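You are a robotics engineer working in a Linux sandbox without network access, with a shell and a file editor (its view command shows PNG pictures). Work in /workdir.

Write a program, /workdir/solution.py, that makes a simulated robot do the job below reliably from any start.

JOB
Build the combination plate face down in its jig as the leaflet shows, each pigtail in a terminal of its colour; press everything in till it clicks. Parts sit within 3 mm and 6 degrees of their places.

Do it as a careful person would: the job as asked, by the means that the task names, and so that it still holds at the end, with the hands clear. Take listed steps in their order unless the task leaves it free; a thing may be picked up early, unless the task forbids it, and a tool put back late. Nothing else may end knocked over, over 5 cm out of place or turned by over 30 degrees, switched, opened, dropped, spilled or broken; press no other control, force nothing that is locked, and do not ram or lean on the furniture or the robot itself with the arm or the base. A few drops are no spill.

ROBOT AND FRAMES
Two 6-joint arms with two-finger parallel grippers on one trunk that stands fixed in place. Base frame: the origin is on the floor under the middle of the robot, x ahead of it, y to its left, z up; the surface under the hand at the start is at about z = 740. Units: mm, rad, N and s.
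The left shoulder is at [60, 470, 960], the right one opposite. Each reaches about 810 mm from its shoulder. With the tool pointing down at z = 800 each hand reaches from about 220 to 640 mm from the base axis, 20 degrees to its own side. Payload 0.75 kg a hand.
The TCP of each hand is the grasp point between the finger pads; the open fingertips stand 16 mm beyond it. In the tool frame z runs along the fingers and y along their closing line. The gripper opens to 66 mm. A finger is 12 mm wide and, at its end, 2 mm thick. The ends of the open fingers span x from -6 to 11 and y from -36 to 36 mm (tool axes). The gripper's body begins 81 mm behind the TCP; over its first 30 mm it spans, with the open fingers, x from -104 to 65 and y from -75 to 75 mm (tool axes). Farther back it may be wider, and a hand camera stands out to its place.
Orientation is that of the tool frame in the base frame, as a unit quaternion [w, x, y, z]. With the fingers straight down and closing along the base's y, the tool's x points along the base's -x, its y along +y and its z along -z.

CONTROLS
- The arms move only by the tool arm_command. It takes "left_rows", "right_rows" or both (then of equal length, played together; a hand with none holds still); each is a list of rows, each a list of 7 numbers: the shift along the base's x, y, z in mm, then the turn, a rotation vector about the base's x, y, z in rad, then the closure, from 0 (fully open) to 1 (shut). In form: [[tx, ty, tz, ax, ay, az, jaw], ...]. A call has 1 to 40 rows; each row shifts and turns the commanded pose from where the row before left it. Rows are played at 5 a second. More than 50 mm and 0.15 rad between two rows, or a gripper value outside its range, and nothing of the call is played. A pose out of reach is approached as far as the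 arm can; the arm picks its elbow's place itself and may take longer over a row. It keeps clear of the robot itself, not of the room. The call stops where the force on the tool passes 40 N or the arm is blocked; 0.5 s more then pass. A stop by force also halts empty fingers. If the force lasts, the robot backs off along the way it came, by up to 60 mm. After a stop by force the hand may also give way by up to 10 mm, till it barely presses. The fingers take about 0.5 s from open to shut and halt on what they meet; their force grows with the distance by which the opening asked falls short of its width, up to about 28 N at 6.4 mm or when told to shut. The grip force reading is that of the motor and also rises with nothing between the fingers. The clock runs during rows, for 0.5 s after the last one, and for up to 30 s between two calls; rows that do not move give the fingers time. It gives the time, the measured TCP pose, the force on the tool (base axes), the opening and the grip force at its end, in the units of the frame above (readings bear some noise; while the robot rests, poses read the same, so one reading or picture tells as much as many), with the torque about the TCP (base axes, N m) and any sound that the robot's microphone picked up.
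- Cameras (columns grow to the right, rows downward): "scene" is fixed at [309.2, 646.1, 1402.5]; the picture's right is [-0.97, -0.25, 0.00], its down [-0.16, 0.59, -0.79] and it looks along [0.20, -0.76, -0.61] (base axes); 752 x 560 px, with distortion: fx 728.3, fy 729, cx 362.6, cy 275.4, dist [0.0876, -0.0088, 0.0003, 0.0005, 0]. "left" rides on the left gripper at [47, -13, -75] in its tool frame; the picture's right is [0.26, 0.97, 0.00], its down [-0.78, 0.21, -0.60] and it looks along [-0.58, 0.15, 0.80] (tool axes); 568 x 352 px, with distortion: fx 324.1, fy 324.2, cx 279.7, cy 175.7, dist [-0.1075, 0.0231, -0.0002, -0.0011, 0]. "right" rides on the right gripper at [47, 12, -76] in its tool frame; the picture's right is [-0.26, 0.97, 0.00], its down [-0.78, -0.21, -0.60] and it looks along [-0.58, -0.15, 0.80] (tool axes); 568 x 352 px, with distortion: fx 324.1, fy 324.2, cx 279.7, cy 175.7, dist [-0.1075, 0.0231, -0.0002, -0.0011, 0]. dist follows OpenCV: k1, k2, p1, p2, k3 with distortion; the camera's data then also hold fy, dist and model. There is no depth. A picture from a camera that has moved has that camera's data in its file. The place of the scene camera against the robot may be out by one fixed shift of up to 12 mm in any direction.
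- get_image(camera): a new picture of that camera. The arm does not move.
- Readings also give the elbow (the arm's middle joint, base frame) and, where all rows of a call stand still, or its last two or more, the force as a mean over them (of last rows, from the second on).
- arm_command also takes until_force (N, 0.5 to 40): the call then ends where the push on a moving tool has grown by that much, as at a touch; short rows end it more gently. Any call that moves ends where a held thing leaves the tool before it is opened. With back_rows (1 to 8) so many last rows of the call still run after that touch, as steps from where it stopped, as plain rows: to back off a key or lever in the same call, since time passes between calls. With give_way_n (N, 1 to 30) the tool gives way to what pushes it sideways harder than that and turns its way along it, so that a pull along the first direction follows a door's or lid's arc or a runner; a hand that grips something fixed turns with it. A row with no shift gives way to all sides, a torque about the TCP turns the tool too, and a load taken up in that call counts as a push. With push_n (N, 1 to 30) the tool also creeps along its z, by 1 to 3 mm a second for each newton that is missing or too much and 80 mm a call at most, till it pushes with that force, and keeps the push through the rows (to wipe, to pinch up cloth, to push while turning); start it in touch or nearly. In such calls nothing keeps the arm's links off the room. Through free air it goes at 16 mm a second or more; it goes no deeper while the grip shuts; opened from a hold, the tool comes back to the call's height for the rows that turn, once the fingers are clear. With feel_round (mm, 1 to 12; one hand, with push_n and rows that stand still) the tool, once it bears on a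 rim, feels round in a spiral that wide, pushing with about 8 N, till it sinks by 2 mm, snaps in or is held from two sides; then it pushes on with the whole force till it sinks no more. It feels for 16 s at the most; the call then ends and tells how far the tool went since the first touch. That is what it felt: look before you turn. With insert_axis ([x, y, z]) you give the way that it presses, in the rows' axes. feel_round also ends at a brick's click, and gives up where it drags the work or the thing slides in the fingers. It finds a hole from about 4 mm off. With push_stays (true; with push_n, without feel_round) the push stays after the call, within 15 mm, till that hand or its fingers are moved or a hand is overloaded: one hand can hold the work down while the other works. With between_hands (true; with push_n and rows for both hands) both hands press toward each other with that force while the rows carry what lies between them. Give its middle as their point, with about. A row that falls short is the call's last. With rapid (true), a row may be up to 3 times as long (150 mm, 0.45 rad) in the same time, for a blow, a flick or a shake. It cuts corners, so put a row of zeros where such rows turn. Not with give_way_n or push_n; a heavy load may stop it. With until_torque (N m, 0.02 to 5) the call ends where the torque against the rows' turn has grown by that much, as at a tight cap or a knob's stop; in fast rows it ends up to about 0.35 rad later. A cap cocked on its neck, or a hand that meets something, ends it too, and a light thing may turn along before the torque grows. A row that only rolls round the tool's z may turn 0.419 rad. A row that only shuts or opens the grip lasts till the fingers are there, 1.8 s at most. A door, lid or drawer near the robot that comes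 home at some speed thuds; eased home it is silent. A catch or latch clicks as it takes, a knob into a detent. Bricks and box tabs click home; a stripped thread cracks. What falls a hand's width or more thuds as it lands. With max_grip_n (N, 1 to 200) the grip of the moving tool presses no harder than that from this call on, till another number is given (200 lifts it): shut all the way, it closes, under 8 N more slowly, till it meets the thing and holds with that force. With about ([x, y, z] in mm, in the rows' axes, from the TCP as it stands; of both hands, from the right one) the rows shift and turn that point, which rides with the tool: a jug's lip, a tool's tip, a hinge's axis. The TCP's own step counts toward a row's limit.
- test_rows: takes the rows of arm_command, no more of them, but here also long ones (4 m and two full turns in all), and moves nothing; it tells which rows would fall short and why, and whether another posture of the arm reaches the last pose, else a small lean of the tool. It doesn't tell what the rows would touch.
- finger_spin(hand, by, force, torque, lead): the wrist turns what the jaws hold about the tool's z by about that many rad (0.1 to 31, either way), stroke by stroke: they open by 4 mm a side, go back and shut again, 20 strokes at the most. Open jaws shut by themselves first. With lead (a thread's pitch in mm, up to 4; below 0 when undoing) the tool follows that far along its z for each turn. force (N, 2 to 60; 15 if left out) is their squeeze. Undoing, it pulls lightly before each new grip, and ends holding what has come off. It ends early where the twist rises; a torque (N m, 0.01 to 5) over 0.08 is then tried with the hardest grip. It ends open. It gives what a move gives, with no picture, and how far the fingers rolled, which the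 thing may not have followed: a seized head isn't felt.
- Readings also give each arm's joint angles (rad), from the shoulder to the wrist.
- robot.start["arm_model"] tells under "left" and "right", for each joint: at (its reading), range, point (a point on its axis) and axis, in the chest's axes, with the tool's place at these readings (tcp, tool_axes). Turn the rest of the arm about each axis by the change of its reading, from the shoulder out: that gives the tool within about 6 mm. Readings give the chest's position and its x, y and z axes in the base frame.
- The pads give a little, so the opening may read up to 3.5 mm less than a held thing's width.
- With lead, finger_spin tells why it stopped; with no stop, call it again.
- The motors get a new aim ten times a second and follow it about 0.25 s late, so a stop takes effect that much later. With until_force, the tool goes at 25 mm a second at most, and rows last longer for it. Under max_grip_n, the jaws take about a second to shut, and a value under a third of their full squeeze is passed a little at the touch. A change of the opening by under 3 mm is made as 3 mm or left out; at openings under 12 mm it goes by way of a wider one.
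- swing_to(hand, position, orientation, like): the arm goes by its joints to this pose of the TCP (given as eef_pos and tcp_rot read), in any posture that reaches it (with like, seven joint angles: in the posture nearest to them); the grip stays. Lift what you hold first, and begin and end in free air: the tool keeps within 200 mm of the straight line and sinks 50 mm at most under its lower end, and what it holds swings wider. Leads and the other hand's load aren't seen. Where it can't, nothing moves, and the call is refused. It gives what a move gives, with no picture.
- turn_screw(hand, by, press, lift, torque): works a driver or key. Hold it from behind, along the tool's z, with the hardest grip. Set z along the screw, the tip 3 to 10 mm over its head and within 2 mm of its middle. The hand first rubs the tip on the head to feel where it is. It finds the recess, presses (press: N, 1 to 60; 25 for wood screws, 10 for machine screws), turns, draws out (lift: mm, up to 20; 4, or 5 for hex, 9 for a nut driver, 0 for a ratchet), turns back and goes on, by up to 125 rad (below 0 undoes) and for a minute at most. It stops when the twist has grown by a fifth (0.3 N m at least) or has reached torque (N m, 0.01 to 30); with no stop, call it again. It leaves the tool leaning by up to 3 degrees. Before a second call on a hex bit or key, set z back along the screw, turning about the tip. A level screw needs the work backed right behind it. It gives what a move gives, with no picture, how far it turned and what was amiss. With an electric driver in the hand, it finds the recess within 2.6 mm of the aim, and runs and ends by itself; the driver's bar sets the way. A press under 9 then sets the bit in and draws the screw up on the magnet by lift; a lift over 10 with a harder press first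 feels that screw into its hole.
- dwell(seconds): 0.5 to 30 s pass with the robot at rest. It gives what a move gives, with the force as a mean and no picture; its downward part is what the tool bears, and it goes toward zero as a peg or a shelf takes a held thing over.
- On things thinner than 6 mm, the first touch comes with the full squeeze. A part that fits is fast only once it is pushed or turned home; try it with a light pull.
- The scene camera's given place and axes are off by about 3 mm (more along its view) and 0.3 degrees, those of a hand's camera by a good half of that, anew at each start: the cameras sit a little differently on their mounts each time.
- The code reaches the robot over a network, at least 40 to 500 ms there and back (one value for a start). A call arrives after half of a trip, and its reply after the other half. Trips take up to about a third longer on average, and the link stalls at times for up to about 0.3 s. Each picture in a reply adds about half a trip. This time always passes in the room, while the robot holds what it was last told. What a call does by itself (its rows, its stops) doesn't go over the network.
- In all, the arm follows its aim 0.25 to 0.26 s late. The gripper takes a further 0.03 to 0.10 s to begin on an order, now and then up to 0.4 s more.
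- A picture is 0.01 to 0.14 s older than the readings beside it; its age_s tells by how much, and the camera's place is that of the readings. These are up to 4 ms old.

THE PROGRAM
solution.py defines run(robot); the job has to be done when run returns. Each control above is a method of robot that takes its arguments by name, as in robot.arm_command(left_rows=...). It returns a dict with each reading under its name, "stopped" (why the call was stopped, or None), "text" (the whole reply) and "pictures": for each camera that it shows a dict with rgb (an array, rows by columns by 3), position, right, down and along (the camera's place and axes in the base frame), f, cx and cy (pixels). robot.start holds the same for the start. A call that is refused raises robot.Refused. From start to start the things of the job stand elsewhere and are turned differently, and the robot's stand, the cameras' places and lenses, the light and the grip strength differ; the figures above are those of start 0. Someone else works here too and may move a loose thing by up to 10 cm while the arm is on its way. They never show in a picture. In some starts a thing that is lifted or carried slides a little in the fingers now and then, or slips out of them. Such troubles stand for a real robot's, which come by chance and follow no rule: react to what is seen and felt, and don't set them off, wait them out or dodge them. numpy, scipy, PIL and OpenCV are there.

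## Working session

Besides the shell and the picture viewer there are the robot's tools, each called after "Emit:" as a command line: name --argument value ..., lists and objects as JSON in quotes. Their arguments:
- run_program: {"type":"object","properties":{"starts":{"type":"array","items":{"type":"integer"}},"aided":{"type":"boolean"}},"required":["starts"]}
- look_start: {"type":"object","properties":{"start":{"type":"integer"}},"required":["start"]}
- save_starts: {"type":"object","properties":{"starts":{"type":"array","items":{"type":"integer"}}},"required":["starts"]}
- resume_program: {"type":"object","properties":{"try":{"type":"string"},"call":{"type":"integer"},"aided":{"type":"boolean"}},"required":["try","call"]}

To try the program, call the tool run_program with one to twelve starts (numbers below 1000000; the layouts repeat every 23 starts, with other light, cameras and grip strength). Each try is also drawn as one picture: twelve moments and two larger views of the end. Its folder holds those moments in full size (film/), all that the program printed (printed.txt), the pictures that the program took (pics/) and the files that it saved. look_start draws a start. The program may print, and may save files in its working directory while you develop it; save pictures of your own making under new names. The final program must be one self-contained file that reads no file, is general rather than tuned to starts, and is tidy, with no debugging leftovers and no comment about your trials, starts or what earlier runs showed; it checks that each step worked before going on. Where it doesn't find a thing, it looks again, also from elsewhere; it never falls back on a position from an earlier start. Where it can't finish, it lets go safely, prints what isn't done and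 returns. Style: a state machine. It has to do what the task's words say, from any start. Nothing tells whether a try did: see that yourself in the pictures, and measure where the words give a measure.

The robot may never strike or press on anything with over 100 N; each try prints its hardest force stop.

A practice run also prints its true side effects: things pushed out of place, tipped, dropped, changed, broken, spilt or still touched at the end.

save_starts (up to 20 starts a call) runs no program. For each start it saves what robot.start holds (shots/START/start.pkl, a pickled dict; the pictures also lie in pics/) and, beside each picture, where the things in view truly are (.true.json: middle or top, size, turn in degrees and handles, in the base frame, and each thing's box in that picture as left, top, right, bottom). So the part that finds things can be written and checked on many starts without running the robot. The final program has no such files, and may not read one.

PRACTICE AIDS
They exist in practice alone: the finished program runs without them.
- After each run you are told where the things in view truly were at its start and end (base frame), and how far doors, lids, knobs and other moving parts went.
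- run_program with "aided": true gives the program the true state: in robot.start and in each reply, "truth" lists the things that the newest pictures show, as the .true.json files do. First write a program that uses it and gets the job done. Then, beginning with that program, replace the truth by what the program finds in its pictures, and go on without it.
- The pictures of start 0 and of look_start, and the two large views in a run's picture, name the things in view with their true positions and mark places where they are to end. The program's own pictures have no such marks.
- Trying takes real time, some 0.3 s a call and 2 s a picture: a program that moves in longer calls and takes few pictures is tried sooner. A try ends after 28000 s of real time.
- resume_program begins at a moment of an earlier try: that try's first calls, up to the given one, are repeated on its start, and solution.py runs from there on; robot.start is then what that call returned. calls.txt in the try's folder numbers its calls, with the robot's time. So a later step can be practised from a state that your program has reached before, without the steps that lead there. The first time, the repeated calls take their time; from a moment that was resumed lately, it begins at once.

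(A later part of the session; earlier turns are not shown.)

```bash
cd /workdir && cat src/35_shapes.py src/40_motion.py
```

```text
# ---------------------------------------------------------------------------
# The things of the job, each in its own frame, and the ways to hold them.
# ---------------------------------------------------------------------------

JIG_TOP = TABLE_Z + 17.5
BLOCK_TOP = TABLE_Z + 22
TRAY_FLOOR, TRAY_RAIL = TABLE_Z + 5, TABLE_Z + 13
HOLE_DEPTH = 12.0
BLOCK_HOLES = np.array([(x, y, 0.0) for x in (18, -18) for y in (48, 16, -16, -48)])
WIRE_LENGTH, WIRE_RADIUS, BARE_END = 76.0, 1.75, 11.0
PLATE_FLOOR = 2.0
MODULE_HEIGHT = 34.0
SLOT_PITCH = 23.7


def jig_shape():
    """Origin: the middle of the board's top; y along its length."""
    section = [(0, 0), (10, 0), (10, 9.7), (2.3, 9.7), (0, 4.5)]
    side = np.array([(40.1 + u, y, z) for u, z in section for y in (30, 54)])
    end = np.array([(x, 59.75 + u, z) for u, z in section for x in (-22, 22)])
    return Shape([box(-62, 62, -85, 85, -16, 0)] + mirrored([side], 0, 1) + mirrored([end], 1),
                 mirrored([circle((52, 77, 2.4), 3.5, 12)], 0, 1))


def plate_shape():
    """Origin: the middle of its face; y along its length."""
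    sides = [box(23.3, 39.5, -59, 59, 0, PLATE_FLOOR), box(37.3, 39.5, -59, 59, 0, 8.7)]
    ends = [box(-39.5, 39.5, 36.1, 59, 0, PLATE_FLOOR), box(-39.5, 39.5, 56.8, 59, 0, 8.7)]
    return Shape(mirrored(sides, 0) + mirrored(ends, 1))


def frame_shape():
    """Origin: the middle of its flat side; y along its length."""
    def collar(inner, outer):
        return [(inner, 0), (outer, 0), (outer, 15.8), (inner + 1.3, 15.8), (inner, 12.8)]

    sides = [box(22.7, 36.5, -56, 56, 0, 2.5), box(35.3, 36.5, -56, 56, 0, 5.2),
             np.array([(x, y, z) for x, z in collar(22.7, 26.5) for y in (-38.5, 38.5)])]
    ends = [box(-36.5, 36.5, 35.1, 56, 0, 2.5), box(-36.5, 36.5, 54.8, 56, 0, 5.2), box(-23, 23, 11.5, 12.3, 0, 14),
            np.array([(x, y, z) for y, z in collar(35.1, 38.5) for x in (-23, 23)])]
    return Shape(mirrored(sides, 0) + mirrored(ends, 1), mirrored([circle((22, 48.9, 2.5), 3.3, 10)], 0, 1))


def module_shape():
    """Origin: the middle of its face; x along its length, z toward the terminals."""
    body = np.array([(s * x, y, z) for x, z in ((21.1, 0), (22.6, 1.5), (22.6, 18))
                     for s in (-1, 1) for y in (-10.6, 10.6)])
    return Shape([body, box(-25.5, 25.5, -10.6, 10.6, 17.8, 20.3), box(-20.1, 20.1, -10.3, 10.3, 20, MODULE_HEIGHT)],
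                 spacing=1.5)


JIG = jig_shape()
BLOCK = Shape([box(-36, 36, -64, 64, -22, 0)], [circle(hole, 3.2, 8) for hole in BLOCK_HOLES])
X_AXIS, Y_AXIS, _ = np.eye(3)


class Grip:
    """A pose of the tool on a part, in the part's frame."""

    def __init__(self, T, width, opening, fits, cost, slack=3.5):
        self.T, self.width, self.opening, self.fits, self.cost, self.slack = T, width, opening, fits, cost, slack

    def holds(self, reading):
        return max(self.width - self.slack - 1, 0.6) < reading < self.width + self.slack


def grips(centre, closing, up, width, leans, depth, side=99.0, spare=7.0, fits=-1, cost=0.0, most=8.0):
    """Grips that close on centre, leaning from up about the closing line, each both ways round.

    The fingertips go as far past the centre as depth (against up) and side allow.
    Those that lean by no more than fits degrees serve to fit the part.
    """
    found = []
    for lean in leans:
        sine, cosine = abs(math.sin(lean * DEG)), abs(math.cos(lean * DEG))
        past = min((depth - TIP_HALF_WIDTH * sine) / max(cosine, 1e-3),
                   (side - TIP_HALF_WIDTH * cosine) / max(sine, 1e-3), most)
        along = -rot(closing * lean * DEG) @ up
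        for y in (closing, -closing):
            R = np.c_[np.cross(y, along), y, along]
            T = pose(centre + along * past - R @ TIP, R)
            found.append(Grip(T, width, min(width + 2 * spare, FULL_OPENING), abs(lean) <= fits, cost))
    return found


class Kind:
    """A kind of part: its shape, its grips, and the ways it rests on a table (poses with the table at z = 0)."""

    def __init__(self, shape, holds, rests):
        self.shape, self.grips = shape, holds
        self.centre = (shape.corners.min(0) + shape.corners.max(0)) / 2
        self.radius = np.linalg.norm(shape.corners - self.centre, axis=1).max()
        self.points = surface(shape.bulk, 5)
        turned = [pose(rotation=R) @ pose(-self.centre) for R in rests]
        self.rests = [shifted(T, -apply(T, shape.corners)[:, 2].min() * UP) for T in turned]


def plate_kind():
    leans, holds = range(-40, 41, 5), []
    for s in (-1, 1):
        holds += grips([s * 38.4, 0, 6], X_AXIS, UP, 2.2, leans, 3.4, fits=40)
        holds += grips([0, s * 57.9, 6], Y_AXIS, UP, 2.2, leans, 3.4, cost=1.0)
    return Kind(plate_shape(), holds, [np.eye(3)])


def frame_kind():
    leans = range(-40, 41, 5)
    holds = grips([0, 0, 12], X_AXIS, UP, 53, leans, 6.2, spare=6, fits=40)
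    for s in (-1, 1):
        holds += grips([0, s * 12, 12], X_AXIS, UP, 53, leans, 6.2, spare=6, fits=40, cost=0.3)
        holds += grips([0, s * 36.8, 12], Y_AXIS, UP, 3.4, leans, 6.2, cost=1.0)
    return Kind(frame_shape(), holds, [np.eye(3)])


def module_kind():
    holds = grips([0, 0, 28.6], X_AXIS, UP, 40, range(-90, 91, 5), 7.6, 8.5, fits=35)
    holds += grips([0, 0, 8], X_AXIS, -UP, 45, range(-90, 91, 10), 8.5, 8.5, cost=0.3)
    for s in (-1, 1):
        flat, leans = s * Y_AXIS, range(-50, 51, 5)
        holds += grips([0, 0, 17], UP, flat, MODULE_HEIGHT, leans, 8.5, spare=9, cost=0.3)
        holds += grips([0, 0, 17], Y_AXIS, s * UP, 21, range(-90, 91, 15), 12, spare=9, cost=0.3)
        holds += grips([s * 12, 0, 17], Y_AXIS, s * X_AXIS, 21, range(-45, 46, 15), 12, spare=9, cost=0.5)
        for x in (-10, 0, 10):
            holds += grips([x, s * 3, 17], UP, flat, MODULE_HEIGHT, leans, 8.5, spare=10, cost=1.5, most=0)
        holds += grips([0, s * 3, 28.6], X_AXIS, flat, 40, range(0, s * 51, s * 5), 8.5, spare=10, cost=1.5, most=0)
        holds += grips([0, s * 3, 9], X_AXIS, flat, 45, range(0, -s * 51, -s * 5), 8.5, spare=10, cost=1.5, most=0)
    return Kind(module_shape(), holds, [rot_x(a * DEG) for a in (0, 90, -90, 180)] + [rot_y(90 * DEG)])


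def wire_kind():
    """Origin: the end that goes into the terminal; z along it."""
    shape = Rod([(0, BARE_END, 1.05), (BARE_END, WIRE_LENGTH - BARE_END, WIRE_RADIUS),
                 (WIRE_LENGTH - BARE_END, WIRE_LENGTH, 1.05)])
    holds = []
    for height, cost in ((42, 0.0), (50, 0.15), (58, 0.4)):
        holds += grips([0, 0, height], Y_AXIS, UP, 3.5, range(0, 51, 5), 12, spare=5.5, fits=50, cost=cost)
    return Kind(shape, holds, [])


PLATE, FRAME, MODULE, WIRE = plate_kind(), frame_kind(), module_kind(), wire_kind()
WIDE_GRIPS = [Grip(grip.T, grip.width, FULL_OPENING, False, grip.cost, 16) for grip in MODULE.grips]


# ---------------------------------------------------------------------------
# Moving one arm.
# ---------------------------------------------------------------------------

# A joint rests this far (rad) from its command: it sags under weight and trails by its friction.
SAG = np.array([0.0, 3.3, 2.0, 11.0, 8.0, 0.0]) * 1e-3
FRICTION = np.array([2.8, 10.0, 6.0, 2.8, 5.0, 2.3]) * 1e-3
FRICTION_PER_TORQUE = np.array([0.0, 1.4, 0.0, 0.0, 0.0, 0.0]) * 1e-3
STIFFNESS = np.array([300.0, 265.0, 227.0, 60.0, 60.0, 30.0]) * 1e3
SEVEN = [0, 1, 3, 4, 5, 6]
SHOULDER = 1


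def between(A, B, step, turn=0.1):
    """Poses along the straight way from A to B, without A."""
    twist = difference(B, A)
    count = max(1, math.ceil(max(np.linalg.norm(twist[:3]) / step, np.linalg.norm(twist[3:]) / turn)))
    return [nudged(A, twist * k / count) for k in range(1, count + 1)]


class Arm:
    """One arm. Poses given to it and taken from it are true poses, not those that it reads."""

    def __init__(self, robot, side):
        self.robot, self.side, self.chain = robot, side, Chain(side)
        self.offsets, self.base = np.zeros(6), np.eye(4)
        self.heard = []
        self.read(robot.start)
        self.given_mount = inverse(self.chain.tool(self.q)) @ View(robot.start['pictures'][side]).T
        self.mount = self.given_mount
        self.direction = np.ones(6)
        self.trim, self.give = np.zeros((2, 6)), np.zeros(6)
        self.command = self.q - self.lag(self.q)
        self.jaw = 0.0
        self.load = self.grip = None

    def read(self, reply):
        side = self.side
        q = np.array(reply[side + '_joint angles'])[SEVEN]
        w, x, y, z = reply[side + '_tcp_rot']
        self.q = self.fuse(q, pose(reply[side + '_eef_pos'], Rotation.from_quat([x, y, z, w]).as_matrix()))
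        self.opening = reply[side + '_gripper_width']
        self.wrench = np.r_[reply[side + '_wrist_force'], np.multiply(reply[side + '_wrist_torque'], 1000)]
        self.heard += [reply['heard']] if reply.get('heard') else []
        self.reply = reply

    def fuse(self, q, T):
        """The joint angles that agree best with a reading of the joints and one of the pose."""
        scale = np.array([0.15] * 3 + [0.001] * 3)
        J = self.chain.jacobian(q) / scale[:, None]
        return q + np.linalg.solve(J.T @ J + np.eye(6) / 0.0007 ** 2, J.T @ (difference(T, self.chain.tool(q)) / scale))

    def tool(self, q=None):
        return self.base @ self.chain.tool((self.q if q is None else q) + self.offsets)

    def joints(self, T):
        return self.chain.joints(inverse(self.base) @ T)[0] - self.offsets

    def reaches(self, T, spare=0.0):
        q, distance = self.chain.joints(inverse(self.base) @ T)
        return (distance < REACH - spare) & ((q > JOINT_MIN) & (q < JOINT_MAX)).all(-1)

    def within_reach(self, T):
        """The pose, drawn toward the shoulder if it lies too far from it."""
        wrist = apply(inverse(self.base) @ T, [0, 0, -HAND]) - self.chain.shoulder
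        longest = math.sqrt(max((REACH + 1) ** 2 - wrist[2] ** 2, 1.0))
        return shifted(T, np.r_[wrist[:2], 0] * min(longest / np.linalg.norm(wrist[:2]) - 1, 0))

    def lag(self, q):
        torques = self.chain.weight_torques(q)
        friction = FRICTION + FRICTION_PER_TORQUE * np.abs(torques)
        return SAG * torques - self.direction * friction + np.where(self.direction > 0, *self.trim) + self.give

    def learn_lag(self, moved):
        """Adapt the lag of the joints that have just moved through free air and come to rest."""
        surprise = np.clip(self.q - self.command - self.lag(self.q), -0.01, 0.01) * moved
        self.trim += 0.2 * surprise * np.array([self.direction > 0, self.direction < 0])

    def play(self, commands, hold=0, **options):
        """Send joint commands as rows; False if the arm was stopped."""
        rows, T = [], self.chain.tool(self.command)
        for command in commands:
            for step in between(T, self.chain.tool(command), 48, 0.14):
                rows.append([float(v) for v in difference(step, T)] + [self.jaw])
                T = step
            self.command = command
        rows += [[0.0] * 6 + [self.jaw]] * hold
        for first in range(0, len(rows), 40):
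            self.read(self.robot.arm_command(**{self.side + '_rows': rows[first:first + 40]}, **options))
            if self.reply['stopped'] or 'out of reach' in self.reply['text']:
                self.command, self.give = self.q, np.zeros(6)
                return False
        return True

    def follow(self, path, hold=0, **options):
        """Go through these joint angles, allowing for sag and friction."""
        commands, last = [], self.q
        for q in path:
            moves = np.abs(q - last) > 0.0015
            self.direction = np.where(moves, np.sign(q - last), self.direction)
            last = np.where(moves, q, last)
            commands.append(q - self.lag(q))
        return self.play(commands, hold, **options)

    def go(self, T, step=25.0, hold=0, **options):
        ways = between(self.tool(), T, step)
        return self.follow([self.joints(self.within_reach(way)) for way in ways], hold, **options)

    def miss(self, goal, point):
        """The twist, taken at a point of the tool, that is still needed to reach the goal."""
        T = self.tool()
        return np.r_[apply(goal, point) - apply(T, point), difference(goal, T)[3:]]

    def correct(self, miss, point):
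        """The command that makes up for a small miss. The shoulder never rises for it: it sticks too hard."""
        scale = np.array([0.15, 0.15, 1.0, 0.01, 0.01, 0.01])
        reluctance = np.diag(1 / np.square([0.004, 0.002, 0.002, 0.01, 0.01, 0.01]))
        J = self.chain.jacobian(self.q + self.offsets, apply(self.tool(), point)) / scale[:, None]
        step = np.linalg.solve(J.T @ J + reluctance, J.T @ (miss / scale))
        if step[SHOULDER] < 0:
            J[:, SHOULDER] = 0
            step = np.linalg.solve(J.T @ J + reluctance, J.T @ (miss / scale))
        moves = np.abs(step) > 0.0007
        self.direction = np.where(moves, np.sign(step), self.direction)
        return np.where(moves, self.q + step - self.lag(self.q), self.command), step * moves

    def settle(self, goal, point, tolerance=0.5, tries=6):
        """Bring a point of the tool over the place that it has at the goal; return the miss that is left."""
        for _ in range(tries):
            if np.linalg.norm(self.miss(goal, point)[:2]) < tolerance:
                break
            before, (command, step) = self.q, self.correct(self.miss(goal, point), point)
            self.play([command], hold=1)
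            self.learn_lag((step != 0) & (((self.q - before) * self.direction > 0.001) | (np.abs(step) > 0.0015)))
        return np.linalg.norm(self.miss(goal, point)[:2])

    def creep(self, shift):
        """Shift the command a little way, keeping the corrections that it holds."""
        change, old_lag = self.joints(shifted(self.tool(), shift)) - self.q, self.lag(self.q)
        if change[SHOULDER] < 0:
            change = self.joints(shifted(self.tool(), shift * UP)) - self.q
        self.direction = np.where(np.abs(change) > 0.0007, np.sign(change), self.direction)
        start = self.command + old_lag - self.lag(self.q)
        return self.play([start + change / 2, start + change], hold=1)

    def approach(self, goal, point, tolerance=0.5):
        """Come down to the goal, so that the joints' friction is known, and settle there."""
        self.go(shifted(goal, 6 * UP), 6)
        self.go(goal, 3, hold=1)
        return self.settle(goal, point, tolerance)

    def lower(self, goal, point):
        """Steer a point of the tool down to its place at the goal, or until it is borne; return the height left."""
        start, asked = self.miss(goal, point)[2], 0.0
        miss = self.miss(goal, point)
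        while miss[2] < -0.7 and asked - (miss[2] - start) < 7:
            depth = np.clip(-miss[2], 1.5, 4.0)
            asked += depth
            if not self.creep(np.r_[0.7 * miss[:2], -depth]):
                break
            miss = self.miss(goal, point)
            note('      lower', miss[:3], self.wrench[2], level=2)
        return -miss[2]

    def rise(self, height, step=6.0):
        return self.go(shifted(self.tool(), height * UP), step)

    def press(self, force, point, over=None):
        """Bear down with this force at a point of the tool, and keep that point over a place if one is given."""
        at, start = apply(self.tool(), point), self.command
        give = force * self.chain.jacobian(self.q + self.offsets, at)[2] / STIFFNESS
        self.command, self.give = self.command + self.give - give, give
        end = self.command
        if over is not None and np.linalg.norm((over - at)[:2]) > 0.5:
            end = self.correct(np.r_[(over - at)[:2], np.zeros(4)], point)[0]
        self.command = start
        return self.play([start + (end - start) * k / 3 for k in (1, 2, 3)], hold=1)

    def relax(self):
        self.give = np.zeros(6)
        self.play([self.q - self.lag(self.q)], hold=1)

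    def open_to(self, opening, **options):
        self.jaw = float(np.clip(1 - opening / FULL_OPENING, 0, 1))
        self.play([], hold=3, **options)

    def swing(self, q):
        """Go to these joint angles by an absolute order, which puts the command in step again."""
        self.direction = np.sign(q - self.q)
        self.command = q - self.lag(q)
        T = self.chain.tool(self.command)
        x, y, z, w = Rotation.from_matrix(T[:3, :3]).as_quat()
        self.read(self.robot.swing_to(hand=self.side, position=T[:3, 3].tolist(), orientation=[w, x, y, z],
                                      like=np.insert(self.command, 2, 0.0).tolist()))

    def look(self):
        view = View(self.robot.get_image(camera=self.side)['pictures'][self.side])
        view.arm, view.q = self, self.fuse(self.q, view.T @ inverse(self.given_mount))
        view.T = self.tool(view.q) @ self.mount
        view.cover(finger(self.opening), self.tool(view.q), 7)
        return view


class Calibration:
    """Finds the jig's pose, and each arm's joint offsets, footing and camera mount, from views of the jig."""

    ARM_SPREAD = np.r_[1.0 * DEG, 0.5 * DEG, 0.5 * DEG, [2.5 * DEG] * 3, [2.0] * 3, [0.17 * DEG] * 3,
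                       [1.0] * 3, [0.3 * DEG] * 3]
    JIG_SPREAD = np.array([30.0, 30.0, 0.3, 0.1 * DEG, 0.1 * DEG, 10 * DEG])
    FLOOR = np.diag(np.square([0.25] * 3 + [0.001] * 3))

    def __init__(self, arms, jig):
        self.arms, self.first_jig, self.jig = arms, jig, jig
        self.x = np.zeros(18 * len(arms) + 6)
        self.seen = []

    def add(self, view, fit):
        if fit:
            note('   ', view.arm.side, view.q.round(1), '%.2f %d' % (fit.support, fit.count), twist(fit.T, self.jig), level=2)
            covariance = 4 * np.linalg.inv(fit.information + spread(10, 5)) + self.FLOOR
            whiten = np.linalg.inv(np.linalg.cholesky(covariance))
            self.seen.append((view.arm, view.q, inverse(view.T) @ fit.T, whiten))
            self.solve()

    def count(self, arm):
        return sum(seen[0] is arm for seen in self.seen)

    def solve(self):
        prior = np.diag(1 / np.square(np.r_[np.tile(self.ARM_SPREAD, len(self.arms)), self.JIG_SPREAD]))
        for tolerance in (100, 100, 10, 5, 5):
            H, g = prior.copy(), -prior @ self.x
            for arm, q, relative, whiten in self.seen:
                miss, J = self._miss(arm, q, relative)
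                miss, J = whiten @ miss, whiten @ J
                trust = 1 / (1 + miss @ miss / tolerance ** 2)
                H += trust * J.T @ J
                g -= trust * J.T @ miss
            self.x += np.linalg.solve(H, g)
            self.jig = nudged(self.first_jig, self.x[-6:])
            for arm, x in zip(self.arms, self.x[:-6].reshape(-1, 18)):
                arm.offsets = x[:6].copy()
                arm.mount = nudged(arm.given_mount, x[6:12])
                arm.base = nudged(pose(arm.chain.shoulder), x[12:]) @ pose(-arm.chain.shoulder)

    def _miss(self, arm, q, relative):
        tool = arm.tool(q)
        camera = tool @ arm.mount
        seen = camera @ relative
        point = seen[:3, 3]

        def rigid(axes, pivot):
            return np.block([[axes, np.cross(axes.T, point - pivot).T], [np.zeros((3, 3)), axes]])

        J = np.zeros((6, len(self.x)))
        first = 18 * self.arms.index(arm)
        J[:, first:first + 18] = np.hstack([arm.chain.jacobian(q + arm.offsets, point),
                                            rigid(tool[:3, :3], camera[:3, 3]), rigid(np.eye(3), arm.chain.shoulder)])
        J[:, -6:] = -np.eye(6)
        return difference(seen, self.jig), J
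```

```bash
cd /workdir && cat src/50_plan.py src/55_find.py
```

```text
# ---------------------------------------------------------------------------
# What stands on the table, and ways round it.
# ---------------------------------------------------------------------------

TRAVEL_GAP = 35.0
LIFT = 25.0
REGRIP_COST = 4.0


class Terrain:
    """A map of how high things stand, in cells of one millimetre."""

    WIDENING = (1, 4, 10)

    def __init__(self, ground, things):
        self.height = ground.copy()
        for shape, T in things:
            self._add(shape, T)
        railed = np.maximum(self.height, np.where(ground > TABLE_Z, np.float32(TRAY_RAIL), 0))
        self.widened = [cv2.dilate(railed if grade else self.height, disc(radius))
                        for grade, radius in enumerate(self.WIDENING)]

    def _add(self, shape, T):
        for solid in shape.bulk:
            corners = apply(T, solid)
            low = np.clip(np.floor(corners[:, :2].min(0) - MAP_ORIGIN), 0, MAP_SIZE).astype(int)
            high = np.clip(np.ceil(corners[:, :2].max(0) - MAP_ORIGIN) + 1, 0, MAP_SIZE).astype(int)
            cells = np.moveaxis(np.mgrid[low[0]:high[0], low[1]:high[1]], 0, -1) + MAP_ORIGIN
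            planes = ConvexHull(corners).equations
            slope = np.where(np.abs(planes[:, 2]) < 1e-6, 1e-6, planes[:, 2])
            level = -(cells @ planes[:, :2].T + planes[:, 3]) / slope
            top, bottom = level[..., slope > 0].min(-1), level[..., slope < 0].max(-1)
            patch = self.height[low[0]:high[0], low[1]:high[1]]
            np.maximum(patch, np.where(top >= bottom, top, 0), out=patch)

    def gap(self, points, grade):
        """How far above the map the points lie; a higher grade keeps a wider margin."""
        cells = np.clip(np.rint(points[..., :2] - MAP_ORIGIN), 0, np.subtract(MAP_SIZE, 1)).astype(np.int32)
        return points[..., 2] - self.widened[min(grade, 2)][cells[..., 0], cells[..., 1]]

    def hand_gap(self, tools, opening, grade=0, load=None):
        """The least gap under a hand, and what it carries, for each of a stack of tool poses."""
        tips, rest = hand_points(opening)
        turns, places = np.swapaxes(tools[..., :3, :3], -1, -2), tools[..., None, :3, 3]
        tips = tips if load is None else np.vstack([tips, load])
        return np.minimum(self.gap(tips @ turns + places, grade).min(-1),
                          self.gap(rest @ turns + places, grade + 1).min(-1) - 3)


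def route(arm, goal, terrain, opening, load=None):
    """Joint angles that lead from where the arm is to the goal, well above what stands between."""
    first, last = arm.q, arm.joints(goal)
    count = 2 + int(np.abs((last - first) / [0.04, 0.05, 0.08, 0.1, 0.1, 0.12]).max())
    tools = np.array([arm.tool(q) for q in np.linspace(first, last, count)])
    lifts = np.maximum(TRAVEL_GAP - terrain.hand_gap(tools, opening, 2, load), 0)
    lifts = ndimage.uniform_filter1d(ndimage.maximum_filter1d(lifts, 5, mode='nearest'), 3, mode='nearest')
    raised = [shifted(T, lift * UP) for T, lift in zip(tools, lifts)]
    ways = between(tools[0], raised[0], 15) + raised[1:] + between(raised[-1], goal, 20)
    return [arm.joints(arm.within_reach(T)) for T in ways]


def posture_cost(arm, tools):
    """How awkward each of a stack of tool poses is; infinite where the arm can't take it and lift from it."""
    q, distance = arm.chain.joints(inverse(arm.base) @ tools)
    lifted = tools.copy()
    lifted[..., 2, 3] += LIFT
    lean = np.arccos(np.clip(-tools[..., 2, 2], -1, 1))
    cost = (2 * lean ** 2 + (np.maximum(distance - 570, 0) / 35) ** 2 + 0.2 * q[..., 3] ** 2
            + 0.6 * (q[..., 5] / JOINT_MAX[5]) ** 4 + 3 * np.maximum(0.6 - q[..., 4], 0))
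    return np.where(arm.reaches(tools) & arm.reaches(lifted) & (lean < 60 * DEG), cost, np.inf)


def grip_costs(arms, holds, places, terrain):
    """Cost of each grip on a part at each of these places, as [place, arm, grip]."""
    tools = np.array(places)[:, None] @ np.array([grip.T for grip in holds])
    costs = np.stack([posture_cost(arm, tools) for arm in arms], 1)
    sizes = np.array([(grip.width, grip.opening) for grip in holds])
    for size in np.unique(sizes, axis=0):
        where = np.nonzero(np.isfinite(costs).any(1) & (sizes == size).all(1))
        for first in range(0, len(where[0]), 500):
            place, grip = (index[first:first + 500] for index in where)
            for opening, grade, penalty in ((size[0], 0, np.inf), (size[1], 0, np.inf), (size[1], 1, 0.8)):
                tight = terrain.hand_gap(tools[place, grip], opening, grade) < 0
                costs[place[tight], :, grip[tight]] += penalty
                place, grip = place[~tight], grip[~tight]
    return costs


class Move:
    """One carry: which arm takes the part by which grip, from what pose to what pose."""

    def __init__(self, arm, grip, source, target, final):
        self.arm, self.grip, self.source, self.target, self.final = arm, grip, source, target, final


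def plan_move(arms, holds, sources, goals, stops, terrain, fitting):
    """The first carry on the cheapest way from one of the sources to one of the goals, or None.

    All places are pairs of a pose and an extra cost. At a stop the part may be set down for a new grip.
    """
    def costs(places):
        extra = np.array([cost for _, cost in places])
        return grip_costs(arms, holds, [T for T, _ in places], terrain) + extra[:, None, None]

    own = np.array([grip.cost for grip in holds])
    at_source = costs(sources) + own
    onward = costs(goals) + np.where([grip.fits or not fitting for grip in holds], 0, np.inf)
    if stops and (at_source.min(0) + onward.min(0)).min() > REGRIP_COST + at_source.min():
        at_stop, ahead = costs(stops), onward.min(0)
        for _ in range(3):
            rest = (at_stop + own + ahead).min((1, 2), keepdims=True) + REGRIP_COST
            ahead = np.minimum(ahead, (at_stop + rest).min(0))
        onward = np.concatenate([onward, at_stop + rest])
    total = at_source.min(0) + onward.min(0)
    arm, grip = np.unravel_index(np.argmin(total), total.shape)
    if not np.isfinite(total[arm, grip]):
        return None
    source, target = np.argmin(at_source[:, arm, grip]), np.argmin(onward[:, arm, grip])
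    move = Move(arms[arm], holds[grip], sources[source][0], (goals + stops)[target][0], target < len(goals))
    note('  move', arms[arm].side, 'cost %.1f' % total[arm, grip], 'width', move.grip.width, 'own', move.grip.cost, 'lean', [round(tilt_of(T @ move.grip.T @ pose(rotation=DOWN)) / DEG) for T in (move.source, move.target)], move.final, move.target[:3, 3].round())
    return move


def viewpoints(arm, target, distance):
    """A stack of tool poses from which the arm's camera has the target in the middle of its picture."""
    toward = heading(target - arm.chain.shoulder)
    leans = [(0, 0)] + [(turn, lean) for lean in (15, 30, 45) for turn in range(-135, 181, 45)]
    turns = np.array([rot_z(toward + turn * DEG) @ rot_y(-lean * DEG) @ rot_z(-turn * DEG) @ DOWN @ rot_z(roll * DEG)
                      for turn, lean in leans for roll in range(-150, 151, 25)])
    tools = np.tile(np.eye(4), (len(turns), 1, 1))
    tools[:, :3, :3] = turns
    tools[:, :3, 3] = target - turns @ apply(arm.mount, unit([0, -0.12, 1]) * distance)
    return tools


HAND_SHAPE = Shape(hand_solids(40), spacing=50)


def sees_past(worker, arm, tool, target):
    """Whether an arm can go to this tool pose clear of the working arm, and see the target past its hand."""
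    into, (elbow, wrist) = inverse(worker.tool()), worker.chain.links(worker.q)[2][2:4]
    if HAND_SHAPE.hides(apply(into @ tool, arm.mount[:3, 3]), apply(into, circle(target, 10, 6))).mean() > 0.3:
        return False
    points = np.vstack(hand_points(FULL_OPENING))[::4]
    for q in np.linspace(arm.joints(tool), arm.q, 5)[:-1]:
        world = apply(arm.tool(q), points)
        forearm = np.linalg.norm(world[:, None] - np.linspace(elbow, wrist, 8), axis=-1).min()
        if forearm < 90 or HAND_SHAPE.clearance(apply(into, world)).min() < 40:
            return False
    return True


# ---------------------------------------------------------------------------
# Finding things in pictures.
# ---------------------------------------------------------------------------

UNKNOWN_TOP = TABLE_Z + 95
STAND_SLOPE, STAND_TOP = 1.9, TABLE_Z + 290


def variations(T, yaws, tilt=0):
    """Poses round T: turned by each of the yaws, and tilted to four sides (degrees)."""
    tilts = [(0, 0)] + ([(tilt, 0), (-tilt, 0), (0, tilt), (0, -tilt)] if tilt else [])
    return [nudged(T, np.r_[0, 0, 0, a, b, yaw] * DEG) for yaw in yaws for a, b in tilts]


def evidence(views, surface, z):
    """A map of how far the views agree that this surface lies at a level, from -1 to 1."""
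    votes, count = np.zeros((2,) + GRID.shape[:2], np.float32)
    for view in views:
        share, seen = from_above(view, surfaces(view)[..., surface], z)
        votes += (2 * share - 1) * seen
        count += seen
    return votes / np.maximum(count, 1)


def spot_jig(views):
    """Likely poses of the jig, best first, from views whose cameras are only roughly placed."""
    fits = []
    for view in views:
        wood = evidence([view], WOOD, JIG_TOP)
        for _, T in best_places(wood, [(74, 97, -0.6), (60, 83, 1)], np.arange(-90, 90, 6) * DEG, 3, 80):
            guesses = variations(shifted(T, (JIG_TOP - TABLE_Z) * UP), (-4, 0, 4))
            fits += search_shape([view], JIG, guesses, spread(10, 2, 8, 4), 16, kept=2)[:1]
    fits.sort(key=lambda fit: (0.35 - fit.support) * math.sqrt(fit.count))
    return [pose([*fit.T[:2, 3], JIG_TOP], rot_z(heading(fit.T[:3, 0]))) for fit in fits if fit.support > 0.4]


def jig_in(view, guess):
    """The jig's fit in a close view from a hand, or None."""
    if len(Edges(view, JIG, guess)) < 150:
        return None
    for guesses, reach in (([guess], 7), (variations(guess, (-6, -3, 0, 3, 6), 4), 32)):
        fit = search_shape([view], JIG, guesses, spread(6, 2), reach)[0]
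        fit = fit_shape([view], JIG, fit.T, spread(10, 5), reaches=(2, 1.5, 1.5, 1.5))
        if fit.support > 0.66:
            break
    return fit if fit.support > 0.55 and fit.count > 150 else None


def clearest(views, point, count):
    """The views that show the surroundings of a point best."""
    def merit(view):
        local = apply(inverse(view.T), circle(point, 30, 12))
        return (view.is_free(view.pixels(local)) & (local[:, 2] > 20)).mean() ** 2 / np.linalg.norm(local[0])

    return [view for view in sorted(views, key=merit, reverse=True)[:count] if merit(view) > 0]


def spot_block(views):
    wood, fits = evidence(views, WOOD, BLOCK_TOP - 4), []
    for _, T in best_places(wood, [(48, 76, -0.6), (34, 62, 1)], np.arange(-90, 90, 6) * DEG, 5, 70):
        guesses = variations(shifted(T, (BLOCK_TOP - TABLE_Z) * UP), (-4, 0, 4))
        fits += search_shape(clearest(views, T[:3, 3], 4), BLOCK, guesses, spread(6, 0.5, 1, 4), 10, kept=2)[:1]
    return max(fits, key=lambda fit: fit.support).T


def lying_poses(kind, T):
    """Ways in which a part may lie on a surface, at this place and heading, level or propped on something."""
    if kind is MODULE:
        return [U @ rest for U in variations(T, range(0, 180, 15)) for rest in kind.rests]
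    return [U @ kind.rests[0] for U in variations(T, (-6, 0, 6)) + variations(shifted(T, 9 * UP), (-6, 0, 6), 10)]


def colour_match(views, kind, T, surface):
    """How well a part at this pose fills a patch of its colour, and no more than that: from -1 to 1."""
    sums = np.zeros((2, 2))
    for view in views:
        inside = view.silhouette(kind.shape.bulk, T)
        around = cv2.dilate(inside, disc(9)) - cv2.dilate(inside, disc(3))
        share = surfaces(view)[..., surface]
        sums += [((share * mask * view.free).sum(), (mask * view.free).sum()) for mask in (inside, around)]
    inside, around = sums[:, 0] / np.maximum(sums[:, 1], 1)
    return inside - around


def spot_parts(views, kind, others, terrain):
    """Poses of a kind of part at the places where its colour and outline show, best first."""
    surface, layers, count = {PLATE: (PALE, [(50, 70, -0.5), (38, 57, 1), (22, 35, -0.5)], 2),
                              FRAME: (DARK, [(47, 67, -0.7), (35, 55, 1), (22, 34, 0)], 2),
                              MODULE: (PALE, [(36, 40, -0.7), (15, 21, 1)], 7)}[kind]
    found = []
    for score, T in best_places(evidence(views, surface, TABLE_Z + 13), layers, np.arange(0, 180, 10) * DEG, count):
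        if score > 0.4:
            near, raised = clearest(views, T[:3, 3], 4), -terrain.gap(T[:3, 3], 0)
            guesses = lying_poses(kind, T) + (lying_poses(kind, shifted(T, raised * UP)) if 8 < raised < 40 else [])
            fit = search_shape(near, kind.shape, guesses, spread(8, 8), 10, nearby(others, T[:3, 3]))[0]
            found.append((fit.support + colour_match(near, kind, fit.T, surface), fit.T))
            note('    spot %.2f %.2f %.2f' % (score, fit.support, found[-1][0]), apply(fit.T, kind.centre).round(), round(tilt_of(fit.T) / DEG), level=2)
    return [T for merit, T in sorted(found, key=lambda entry: -entry[0]) if merit > 0.9]


def nearby(things, point):
    return [(shape, T) for shape, T in things if np.linalg.norm(T[:2, 3] - point[:2]) < 170]


def fine_map(height):
    return np.kron(height, np.ones((CELL, CELL))).astype(np.float32)


def unseen_ground():
    """A cautious map for the time before the table has been seen: high everywhere, and rising at the far side."""
    return fine_map(np.clip(TABLE_Z + STAND_SLOPE * (GRID[..., 0] - 650), UNKNOWN_TOP, STAND_TOP))


def ground_map(views):
    """How high the unknown things may stand. Wide patches that aren't table are stands, which lean away."""
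    table, wood, other = np.zeros((3,) + GRID.shape[:2])
    for view in views:
        share, seen = from_above(view, surfaces(view), TABLE_Z)
        table += seen * (share[..., TABLE] > 0.5)
        wood += seen * (share[..., WOOD] > 0.5)
        other += seen * (share[..., PALE] > 0.5)
    patches = ndimage.label(ndimage.binary_opening(table > 0))[0]
    bare = (patches > 0) & (np.bincount(patches.ravel())[patches] > 1500 / CELL ** 2)
    seen = bare | (wood + other > 0)
    blocked = (seen & ~bare & (other > wood)).astype(np.uint8)
    tall = ndimage.binary_fill_holes(cv2.morphologyEx(blocked, cv2.MORPH_CLOSE, disc(12 / CELL))) & ~bare
    tall = cv2.morphologyEx(tall.astype(np.uint8), cv2.MORPH_OPEN, disc(40 / CELL))
    solid = cv2.morphologyEx(blocked, cv2.MORPH_OPEN, disc(4 / CELL))
    height = np.select([bare, tall > 0, solid > 0], [TABLE_Z, TABLE_Z, TABLE_Z + 45], TRAY_FLOOR)
    distance, nearest = ndimage.distance_transform_edt(~seen, return_indices=True)
    height = np.where(distance * CELL < 75, height[tuple(nearest)], UNKNOWN_TOP)
    behind = np.cumsum(np.maximum.accumulate(tall * (GRID[..., 0] > 300), 0), 0) * CELL
    height = np.maximum(height, TABLE_Z + np.minimum(1.9 * behind, 290))
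    height[GRID[..., 0] < 210] = UNKNOWN_TOP + 5
    return fine_map(height)
```

```bash
cd /workdir && cat src/60_bench.py src/70_hands.py
```

```text
# ---------------------------------------------------------------------------
# What is known of the table, and looking at it.
# ---------------------------------------------------------------------------

SURVEY_TARGETS = [np.array([x, y, TABLE_Z]) for y in (320, 160, 0, -180, -360) for x in (350, 600)]


class Trouble(Exception):
    """A step didn't work out."""


class Part:
    """A part of the job: T is where it was last seen, seat where it belongs once that is settled."""

    def __init__(self, name, kind, T):
        self.name, self.kind, self.T = name, kind, T
        self.seat = None
        self.clicked = False

    @property
    def centre(self):
        return apply(self.T, self.kind.centre)


class Bench:
    """The table with what stands on it, and both arms."""

    def __init__(self, robot):
        self.robot = robot
        self.arms = [Arm(robot, 'right'), Arm(robot, 'left')]
        self.ground = unseen_ground()
        self.jig = self.block = None
        self.parts = []
        self.parked = set()

    def other(self, arm):
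        return self.arms[arm is self.arms[0]]

    def of_kind(self, kind):
        return [part for part in self.parts if part.kind is kind]

    def things(self, without=None):
        things = [(JIG, self.jig), (BLOCK, self.block)]
        things += [(part.kind.shape, part.T) for part in self.parts if part is not without]
        return [(shape, T) for shape, T in things if T is not None]

    def around(self, part):
        return nearby(self.things(part), part.centre)

    def terrain(self, without=None):
        return Terrain(self.ground, self.things(without))

    def park(self, arm):
        if arm not in self.parked:
            self.travel(arm, pose(arm.chain.shoulder + [270, 40 * arm.chain.sign, 40], DOWN), alone=False)
            self.parked.add(arm)

    def travel(self, arm, goal, alone=True):
        """Bring a hand, with the part that it may hold, to a pose in free air."""
        if alone:
            self.park(self.other(arm))
        self.parked.discard(arm)
        part, held = arm.load or (None, None)
        way = route(arm, goal, self.terrain(part), arm.opening, part and apply(held, part.kind.points))
        if not arm.follow(way[:-1]):
            raise Trouble(f'the {arm.side} arm was stopped on its way: {arm.reply["stopped"]}')
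        arm.swing(way[-1])

    def view_of(self, target, distance, earlier=(), arms=None, slope=60 * DEG, novelty=0.0, worker=None):
        """Take a picture of a point, from another side than the earlier ones, and past a hand that works there."""
        terrain, choices = self.terrain(), []
        for arm, farther in itertools.product(arms or self.arms, (0, 50, 110, 190)):
            tools = viewpoints(arm, target, distance + farther)
            sight, q = tools[:, :3, :3] @ arm.mount[:3, 2], arm.joints(tools)
            cost = 0.5 * posture_cost(arm, tools) + 4 * (np.arcsin(-sight[:, 2]) - slope) ** 2 + farther / 35
            cost += 0.15 * np.abs(q - arm.q).sum(1) + 0.3 * (arm in self.parked)
            for view in earlier:
                cost += 4 * np.exp(8 * (sight @ unit(target - view.T[:3, 3]) - 1))
                cost += novelty * np.exp(-np.square((q - view.q) / 0.8).sum(1))
            choices += [(cost[k], arm, tools[k]) for k in np.nonzero(np.isfinite(cost))[0]]
        for _, arm, tool in sorted(choices, key=lambda choice: choice[0]):
            if terrain.hand_gap(tool, FULL_OPENING, 2) > 20 and (not worker or sees_past(worker, arm, tool, target)):
                self.travel(arm, tool, alone=not worker)
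                if arm.opening < FULL_OPENING - 3:
                    arm.open_to(FULL_OPENING)
                return arm.look()
        raise Trouble('there is no place to look from')

    def views_of(self, target, distance, count, **options):
        views = []
        for _ in range(count):
            views.append(self.view_of(target, distance, views, **options))
        return views

    def calibrate_on(self, guess):
        """Calibrate both arms on a jig that is thought to be there; return the calibration and its views, or None."""
        calibration, views = Calibration(self.arms, guess), []
        for arm in self.arms:
            own = []
            while calibration.count(arm) < 7 and len(own) - calibration.count(arm) < 4:
                own.append(self.view_of(calibration.jig[:3, 3], 190 if own else 240, own, [arm], novelty=8))
                calibration.add(own[-1], jig_in(own[-1], calibration.jig))
            if calibration.count(arm) < 5:
                return None
            views += own
        return calibration, views

    def calibrate(self):
        views = [View(picture) for picture in self.robot.start['pictures'].values()]
        for _ in range(2):
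            for guess in spot_jig(views)[:2]:
                result = self.calibrate_on(guess)
                if result:
                    return result
            views = [self.view_of(target, 380) for target in SURVEY_TARGETS]
        raise Trouble('the jig was not found')

    def survey(self):
        """Calibrate the arms, find the things of the job and map the rest."""
        self.ground, self.jig, self.block, self.parts = unseen_ground(), None, None, []
        calibration, views = self.calibrate()
        for target in SURVEY_TARGETS:
            views.append(self.view_of(target, 380))
            calibration.add(views[-1], jig_in(views[-1], calibration.jig))
        for view in views:
            view.T = view.arm.tool(view.q) @ view.arm.mount
            keep('survey', view, J=calibration.jig)
        note('jig', calibration.jig[:3, 3], [(calibration.count(arm), (arm.offsets / DEG).round(1)) for arm in self.arms])
        self.jig, self.block = calibration.jig, spot_block(views)
        for name, kind, count in (('frame', FRAME, 1), ('plate', PLATE, 1), ('module', MODULE, 3)):
            poses = spot_parts(views, kind, self.things(), self.terrain())[:count]
            if len(poses) < count:
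                raise Trouble(f'a {name} was not found')
            self.parts += [Part(name, kind, T) for T in poses]
            for view, T in itertools.product(views, poses):
                view.cover(kind.shape.bulk, T)
        self.parts += [Part('pigtail', WIRE, self.block @ pose(hole - HOLE_DEPTH * UP)) for hole in BLOCK_HOLES]
        for view, (shape, T) in itertools.product(views, self.things()):
            view.cover(shape.bulk, T)
        self.ground = ground_map(views)

    def locate(self, part):
        """Look closely at a part, and search for it if it isn't where it was; return the views."""
        for _ in range(3):
            views = self.views_of(part.centre, 170, 2)
            guesses = [shifted(T, dz * UP) for T in variations(part.T, [0], 5) for dz in (0, 7, 14)]
            if part.seat is None:
                place = pose([*part.centre[:2], apply(part.T, part.kind.points)[:, 2].min()])
                guesses += lying_poses(part.kind, place @ pose(rotation=rot_z(heading(part.T[:3, 0]))))
            fit = search_shape(views, part.kind.shape, guesses, spread(4, 5), 8, self.around(part))[0]
            for view in views: keep('locate ' + part.name, view, P=fit.T)
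            note('  locate', part.name, '%.2f n%d' % (fit.support, fit.count), apply(fit.T, part.kind.centre).round(1), 'moved', twist(fit.T, part.T))
            if fit.support > 0.45:
                part.T = fit.T
                return views
            self.search(part)
        raise Trouble(f'the {part.name} was not seen well')

    def search(self, part):
        """Find a part that has been moved or dropped: near its last place first, then anywhere."""
        near = [np.r_[np.clip(part.centre[:2] + step, (300, -450), (640, 400)), TABLE_Z]
                for step in itertools.product((-60, 60), (-70, 70))]
        others = [other for other in self.parts if other is not part and other.kind is not WIRE]
        views = []
        for targets, distance in ((near, 300), (SURVEY_TARGETS, 380)):
            views += [self.view_of(target, distance) for target in targets]
            for view, other in itertools.product(views, others):
                if other.seat is None:
                    view.cover(other.kind.shape.bulk, other.T)
            for T in spot_parts(views, part.kind, self.things(part), self.terrain(part)):
                centre = apply(T, part.kind.centre)
                if all(np.linalg.norm(other.centre - centre) > 15 for other in others if other.kind is part.kind):
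                    part.T, part.seat = T, None
                    return
        raise Trouble(f'the {part.name} was not found')

    def stops(self, part, rests):
        """Free places on the bare table where a part may be set down, as pairs of a pose and a cost."""
        taken = self.terrain(part).height[::CELL, ::CELL] > TABLE_Z
        room = ndimage.distance_transform_edt(~taken) * CELL - part.kind.radius
        cost = np.linalg.norm(GRID - (self.jig[:2, 3] - [150, 0]), axis=-1) / 200 + np.maximum(45 - room, 0) / 20
        cost[(room < 8) | (np.abs(GRID[..., 0] - 410) > 110) | ~WORK_AREA] = np.inf
        places = []
        for _ in range(3):
            i, j = np.unravel_index(np.argmin(cost), cost.shape)
            if np.isfinite(cost[i, j]):
                places += [(U @ rest, cost[i, j]) for rest in rests
                           for U in variations(pose([*GRID[i, j], TABLE_Z]), range(0, 360, 30))]
            cost[np.linalg.norm(GRID - GRID[i, j], axis=-1) < 110] = np.inf
        return places


# ---------------------------------------------------------------------------
# Handling the parts.
# ---------------------------------------------------------------------------

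# How far above its seat each kind of part first meets the seat's rim.
LEAD = {PLATE: 10.0, FRAME: 8.0, MODULE: 16.0, WIRE: 13.0}


def grip_spread(tool, T):
    """Information matrix of a held part's pose: the pads leave it free only in their own plane."""
    R = tool[:3, :3].T
    arm = np.cross(np.eye(3), tool[:3, 3] - T[:3, 3]).T
    A = np.block([[R, R @ arm], [np.zeros((3, 3)), R]]) / np.array([4, 0.6, 4, 1.5 * DEG, 9 * DEG, 1.5 * DEG])[:, None]
    return A.T @ A


def spun(T):
    """A pigtail's pose, turned all round its axis."""
    return [(T @ pose(rotation=rot_z(a * DEG)), 0.0) for a in range(0, 360, 10)]


class Hands(Bench):
    """The bench, with the skills of the hands on it."""

    def plan(self, part, goals, fitting):
        """The next carry toward one of the goals. A module that is hard to get at is first fetched nearer."""
        kind, terrain = part.kind, self.terrain(part)
        sources = spun(part.T) if kind is WIRE else [(part.T, 0.0)]
        move = plan_move(self.arms, kind.grips, sources, goals, self.stops(part, kind.rests[:3]), terrain, fitting)
        if not move and kind is MODULE:
            centred = pose(part.centre) @ pose(rotation=part.T[:3, :3])
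            sources = [(nudged(centred, np.r_[0, 0, 0, 0, 0, a * DEG]) @ pose(-kind.centre), abs(a) / 10)
                       for a in range(-45, 46, 5)]
            rest = max(kind.rests, key=lambda T: T[2, :3] @ part.T[2, :3])
            move = plan_move(self.arms, WIDE_GRIPS, sources, self.stops(part, [rest]), [], terrain, False)
            if move:
                move.final = False
        if not move:
            raise Trouble(f'no hand can take the {part.name} where it has to go')
        return move

    def take(self, part, move):
        """Close the fingers on a part, after a last look at it from over it."""
        arm, grip, kind = move.arm, move.grip, part.kind
        on_part = inverse(part.T) @ move.source @ grip.T
        goal = part.T @ on_part
        self.travel(arm, shifted(goal, max(LIFT, 12 - self.terrain().hand_gap(goal, FULL_OPENING, 1)) * UP))
        if arm.opening < FULL_OPENING - 3:
            arm.open_to(FULL_OPENING)
        view = arm.look()
        prior = spread(1.5, 1.5, 0.7, 0.1 if kind is WIRE else 2)
        fit = search_shape([view], kind.shape, [part.T], prior, 3, self.around(part))[0]
        keep('hover ' + part.name, view, P=fit.T)
        note('  hover %.2f n%d' % (fit.support, fit.count), twist(fit.T, part.T))
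        if fit.count > 25 and fit.support < 0.3:
            raise Trouble(f'the {part.name} is no longer there')
        if fit.count > 25 and fit.support > 0.5:
            part.T = fit.T
            goal = part.T @ on_part
        arm.open_to(grip.opening)
        top = np.clip(apply(part.T, kind.points)[:, 2].max() - apply(goal, TIP)[2], 3, 14)
        miss = arm.approach(shifted(goal, (top + 4) * UP), TIP, 0.8)
        left = arm.lower(goal, TIP)
        note('  take miss %.1f left %.1f' % (miss, left), twist(arm.tool(), goal))
        if left > 1.5:
            arm.relax()
        arm.open_to(0)
        note('    width', arm.opening, 'of', grip.width)
        if not grip.holds(arm.opening):
            arm.open_to(grip.opening)
            raise Trouble(f'the fingers missed the {part.name}')
        arm.load, arm.grip = (part, inverse(grip.T)), grip

    def check_hold(self, arm):
        part, held = arm.load
        part.T = arm.tool() @ held
        if not arm.grip.holds(arm.opening):
            raise Trouble(f'the {part.name} slipped out of the fingers')

    def fetch(self, part, goals, fitting=True):
        """Pick a part up so that it can go to one of the goals, by way of the table if need be; return that move."""
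        for _ in range(5):
            move = self.plan(part, goals, fitting)
            self.take(part, move)
            part.seat = None
            move.arm.rise(LIFT, 4)
            self.check_hold(move.arm)
            if move.final:
                return move
            self.set_down(move.arm, move.target)
            self.locate(part)
        raise Trouble(f'no good grip on the {part.name} was reached')

    def set_down(self, arm, place):
        part, held = arm.load
        goal = place @ inverse(held)
        self.travel(arm, shifted(goal, LIFT * UP))
        self.check_hold(arm)
        arm.approach(shifted(goal, 8 * UP), held[:3, 3], 3)
        left = arm.lower(goal, held[:3, 3])
        note('  set down left %.1f' % left)
        self.let_go(arm)

    def let_go(self, arm):
        part, held = arm.load
        part.T = arm.tool() @ held
        arm.relax()
        arm.open_to(arm.grip.opening)
        arm.load = None
        arm.rise(max(LIFT, apply(part.T, part.kind.points)[:, 2].max() - apply(arm.tool(), TIP)[2] + 12))

    def measure(self, arm, beside):
        """Find how the part lies in the hand, from the other hand's view and a new one of its own."""
        part, held = arm.load
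        tool, views = arm.tool(), [beside, arm.look()]
        beside.cover(finger(arm.opening) + HAND_BODY, tool)
        guesses = [tool @ pose(TIP, rot_y(a * DEG)) @ pose(-TIP) @ held for a in (0, -5, 5, -12, 12, -22, 22)]
        fit = search_shape(views, part.kind.shape, guesses, grip_spread(tool, guesses[0]), 7, self.around(part))[0]
        for view in views: keep('held ' + part.name, view, P=fit.T)
        note('  held %.2f n%d' % (fit.support, fit.count), twist(fit.T, guesses[0]), 'dist %d' % np.linalg.norm(beside.T[:3, 3] - part.centre))
        if fit.support < 0.35:
            raise Trouble(f'the {part.name} was not seen well in the hand')
        part.T, arm.load = fit.T, (part, inverse(tool) @ fit.T)
        return arm.load[1]

    def aim(self, arm, seat):
        """The tool pose that puts the held part in its seat."""
        part, held = arm.load
        if part.kind is WIRE:
            seat = seat @ pose(rotation=rot_z(heading((inverse(seat) @ arm.tool() @ held)[:3, 0])))
        goal = seat @ inverse(held)
        if not arm.reaches(goal, -4):
            raise Trouble(f'the {part.name} has turned too far in the hand')
        return goal

    def enter(self, arm, seat, short=0.0):
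        """Bring the held part over its seat and lower it in, to so far short of home."""
        part, held = arm.load
        lead, observer = LEAD[part.kind], self.other(arm)
        self.travel(arm, shifted(seat @ inverse(held), (lead + 20) * UP))
        self.check_hold(arm)
        below = apply(part.T, [0, 0, 5])
        held = self.measure(arm, self.view_of(below, 170, arms=[observer], slope=35 * DEG, worker=arm))
        arm.approach(shifted(self.aim(arm, seat), (lead + 4) * UP), held[:3, 3])
        self.check_hold(arm)
        held = self.measure(arm, observer.look())
        goal = self.aim(arm, seat)
        miss = arm.settle(shifted(goal, (lead + 4) * UP), held[:3, 3])
        note('  enter miss %.1f' % miss, twist(arm.tool() @ held, goal @ held))
        left = arm.lower(shifted(goal, short * UP), held[:3, 3]) + short
        note('  entered left %.1f' % left, twist(arm.tool() @ held, goal @ held), arm.wrench[2])
        part.seat = seat
        return left

    def click(self, arm, forces, point, over=None):
        """Press ever harder until a click is heard; return whether it was."""
        arm.heard = []
        for force in forces:
            free = arm.press(force, point, over)
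            note('    press', force, apply(arm.tool(), point).round(1), arm.wrench[2], arm.heard, arm.reply['stopped'], level=2)
            if arm.heard or not free:
                break
        arm.relax()
        note('  click', force, arm.heard)
        return any('snap' in sound or 'click' in sound for sound in arm.heard)
```

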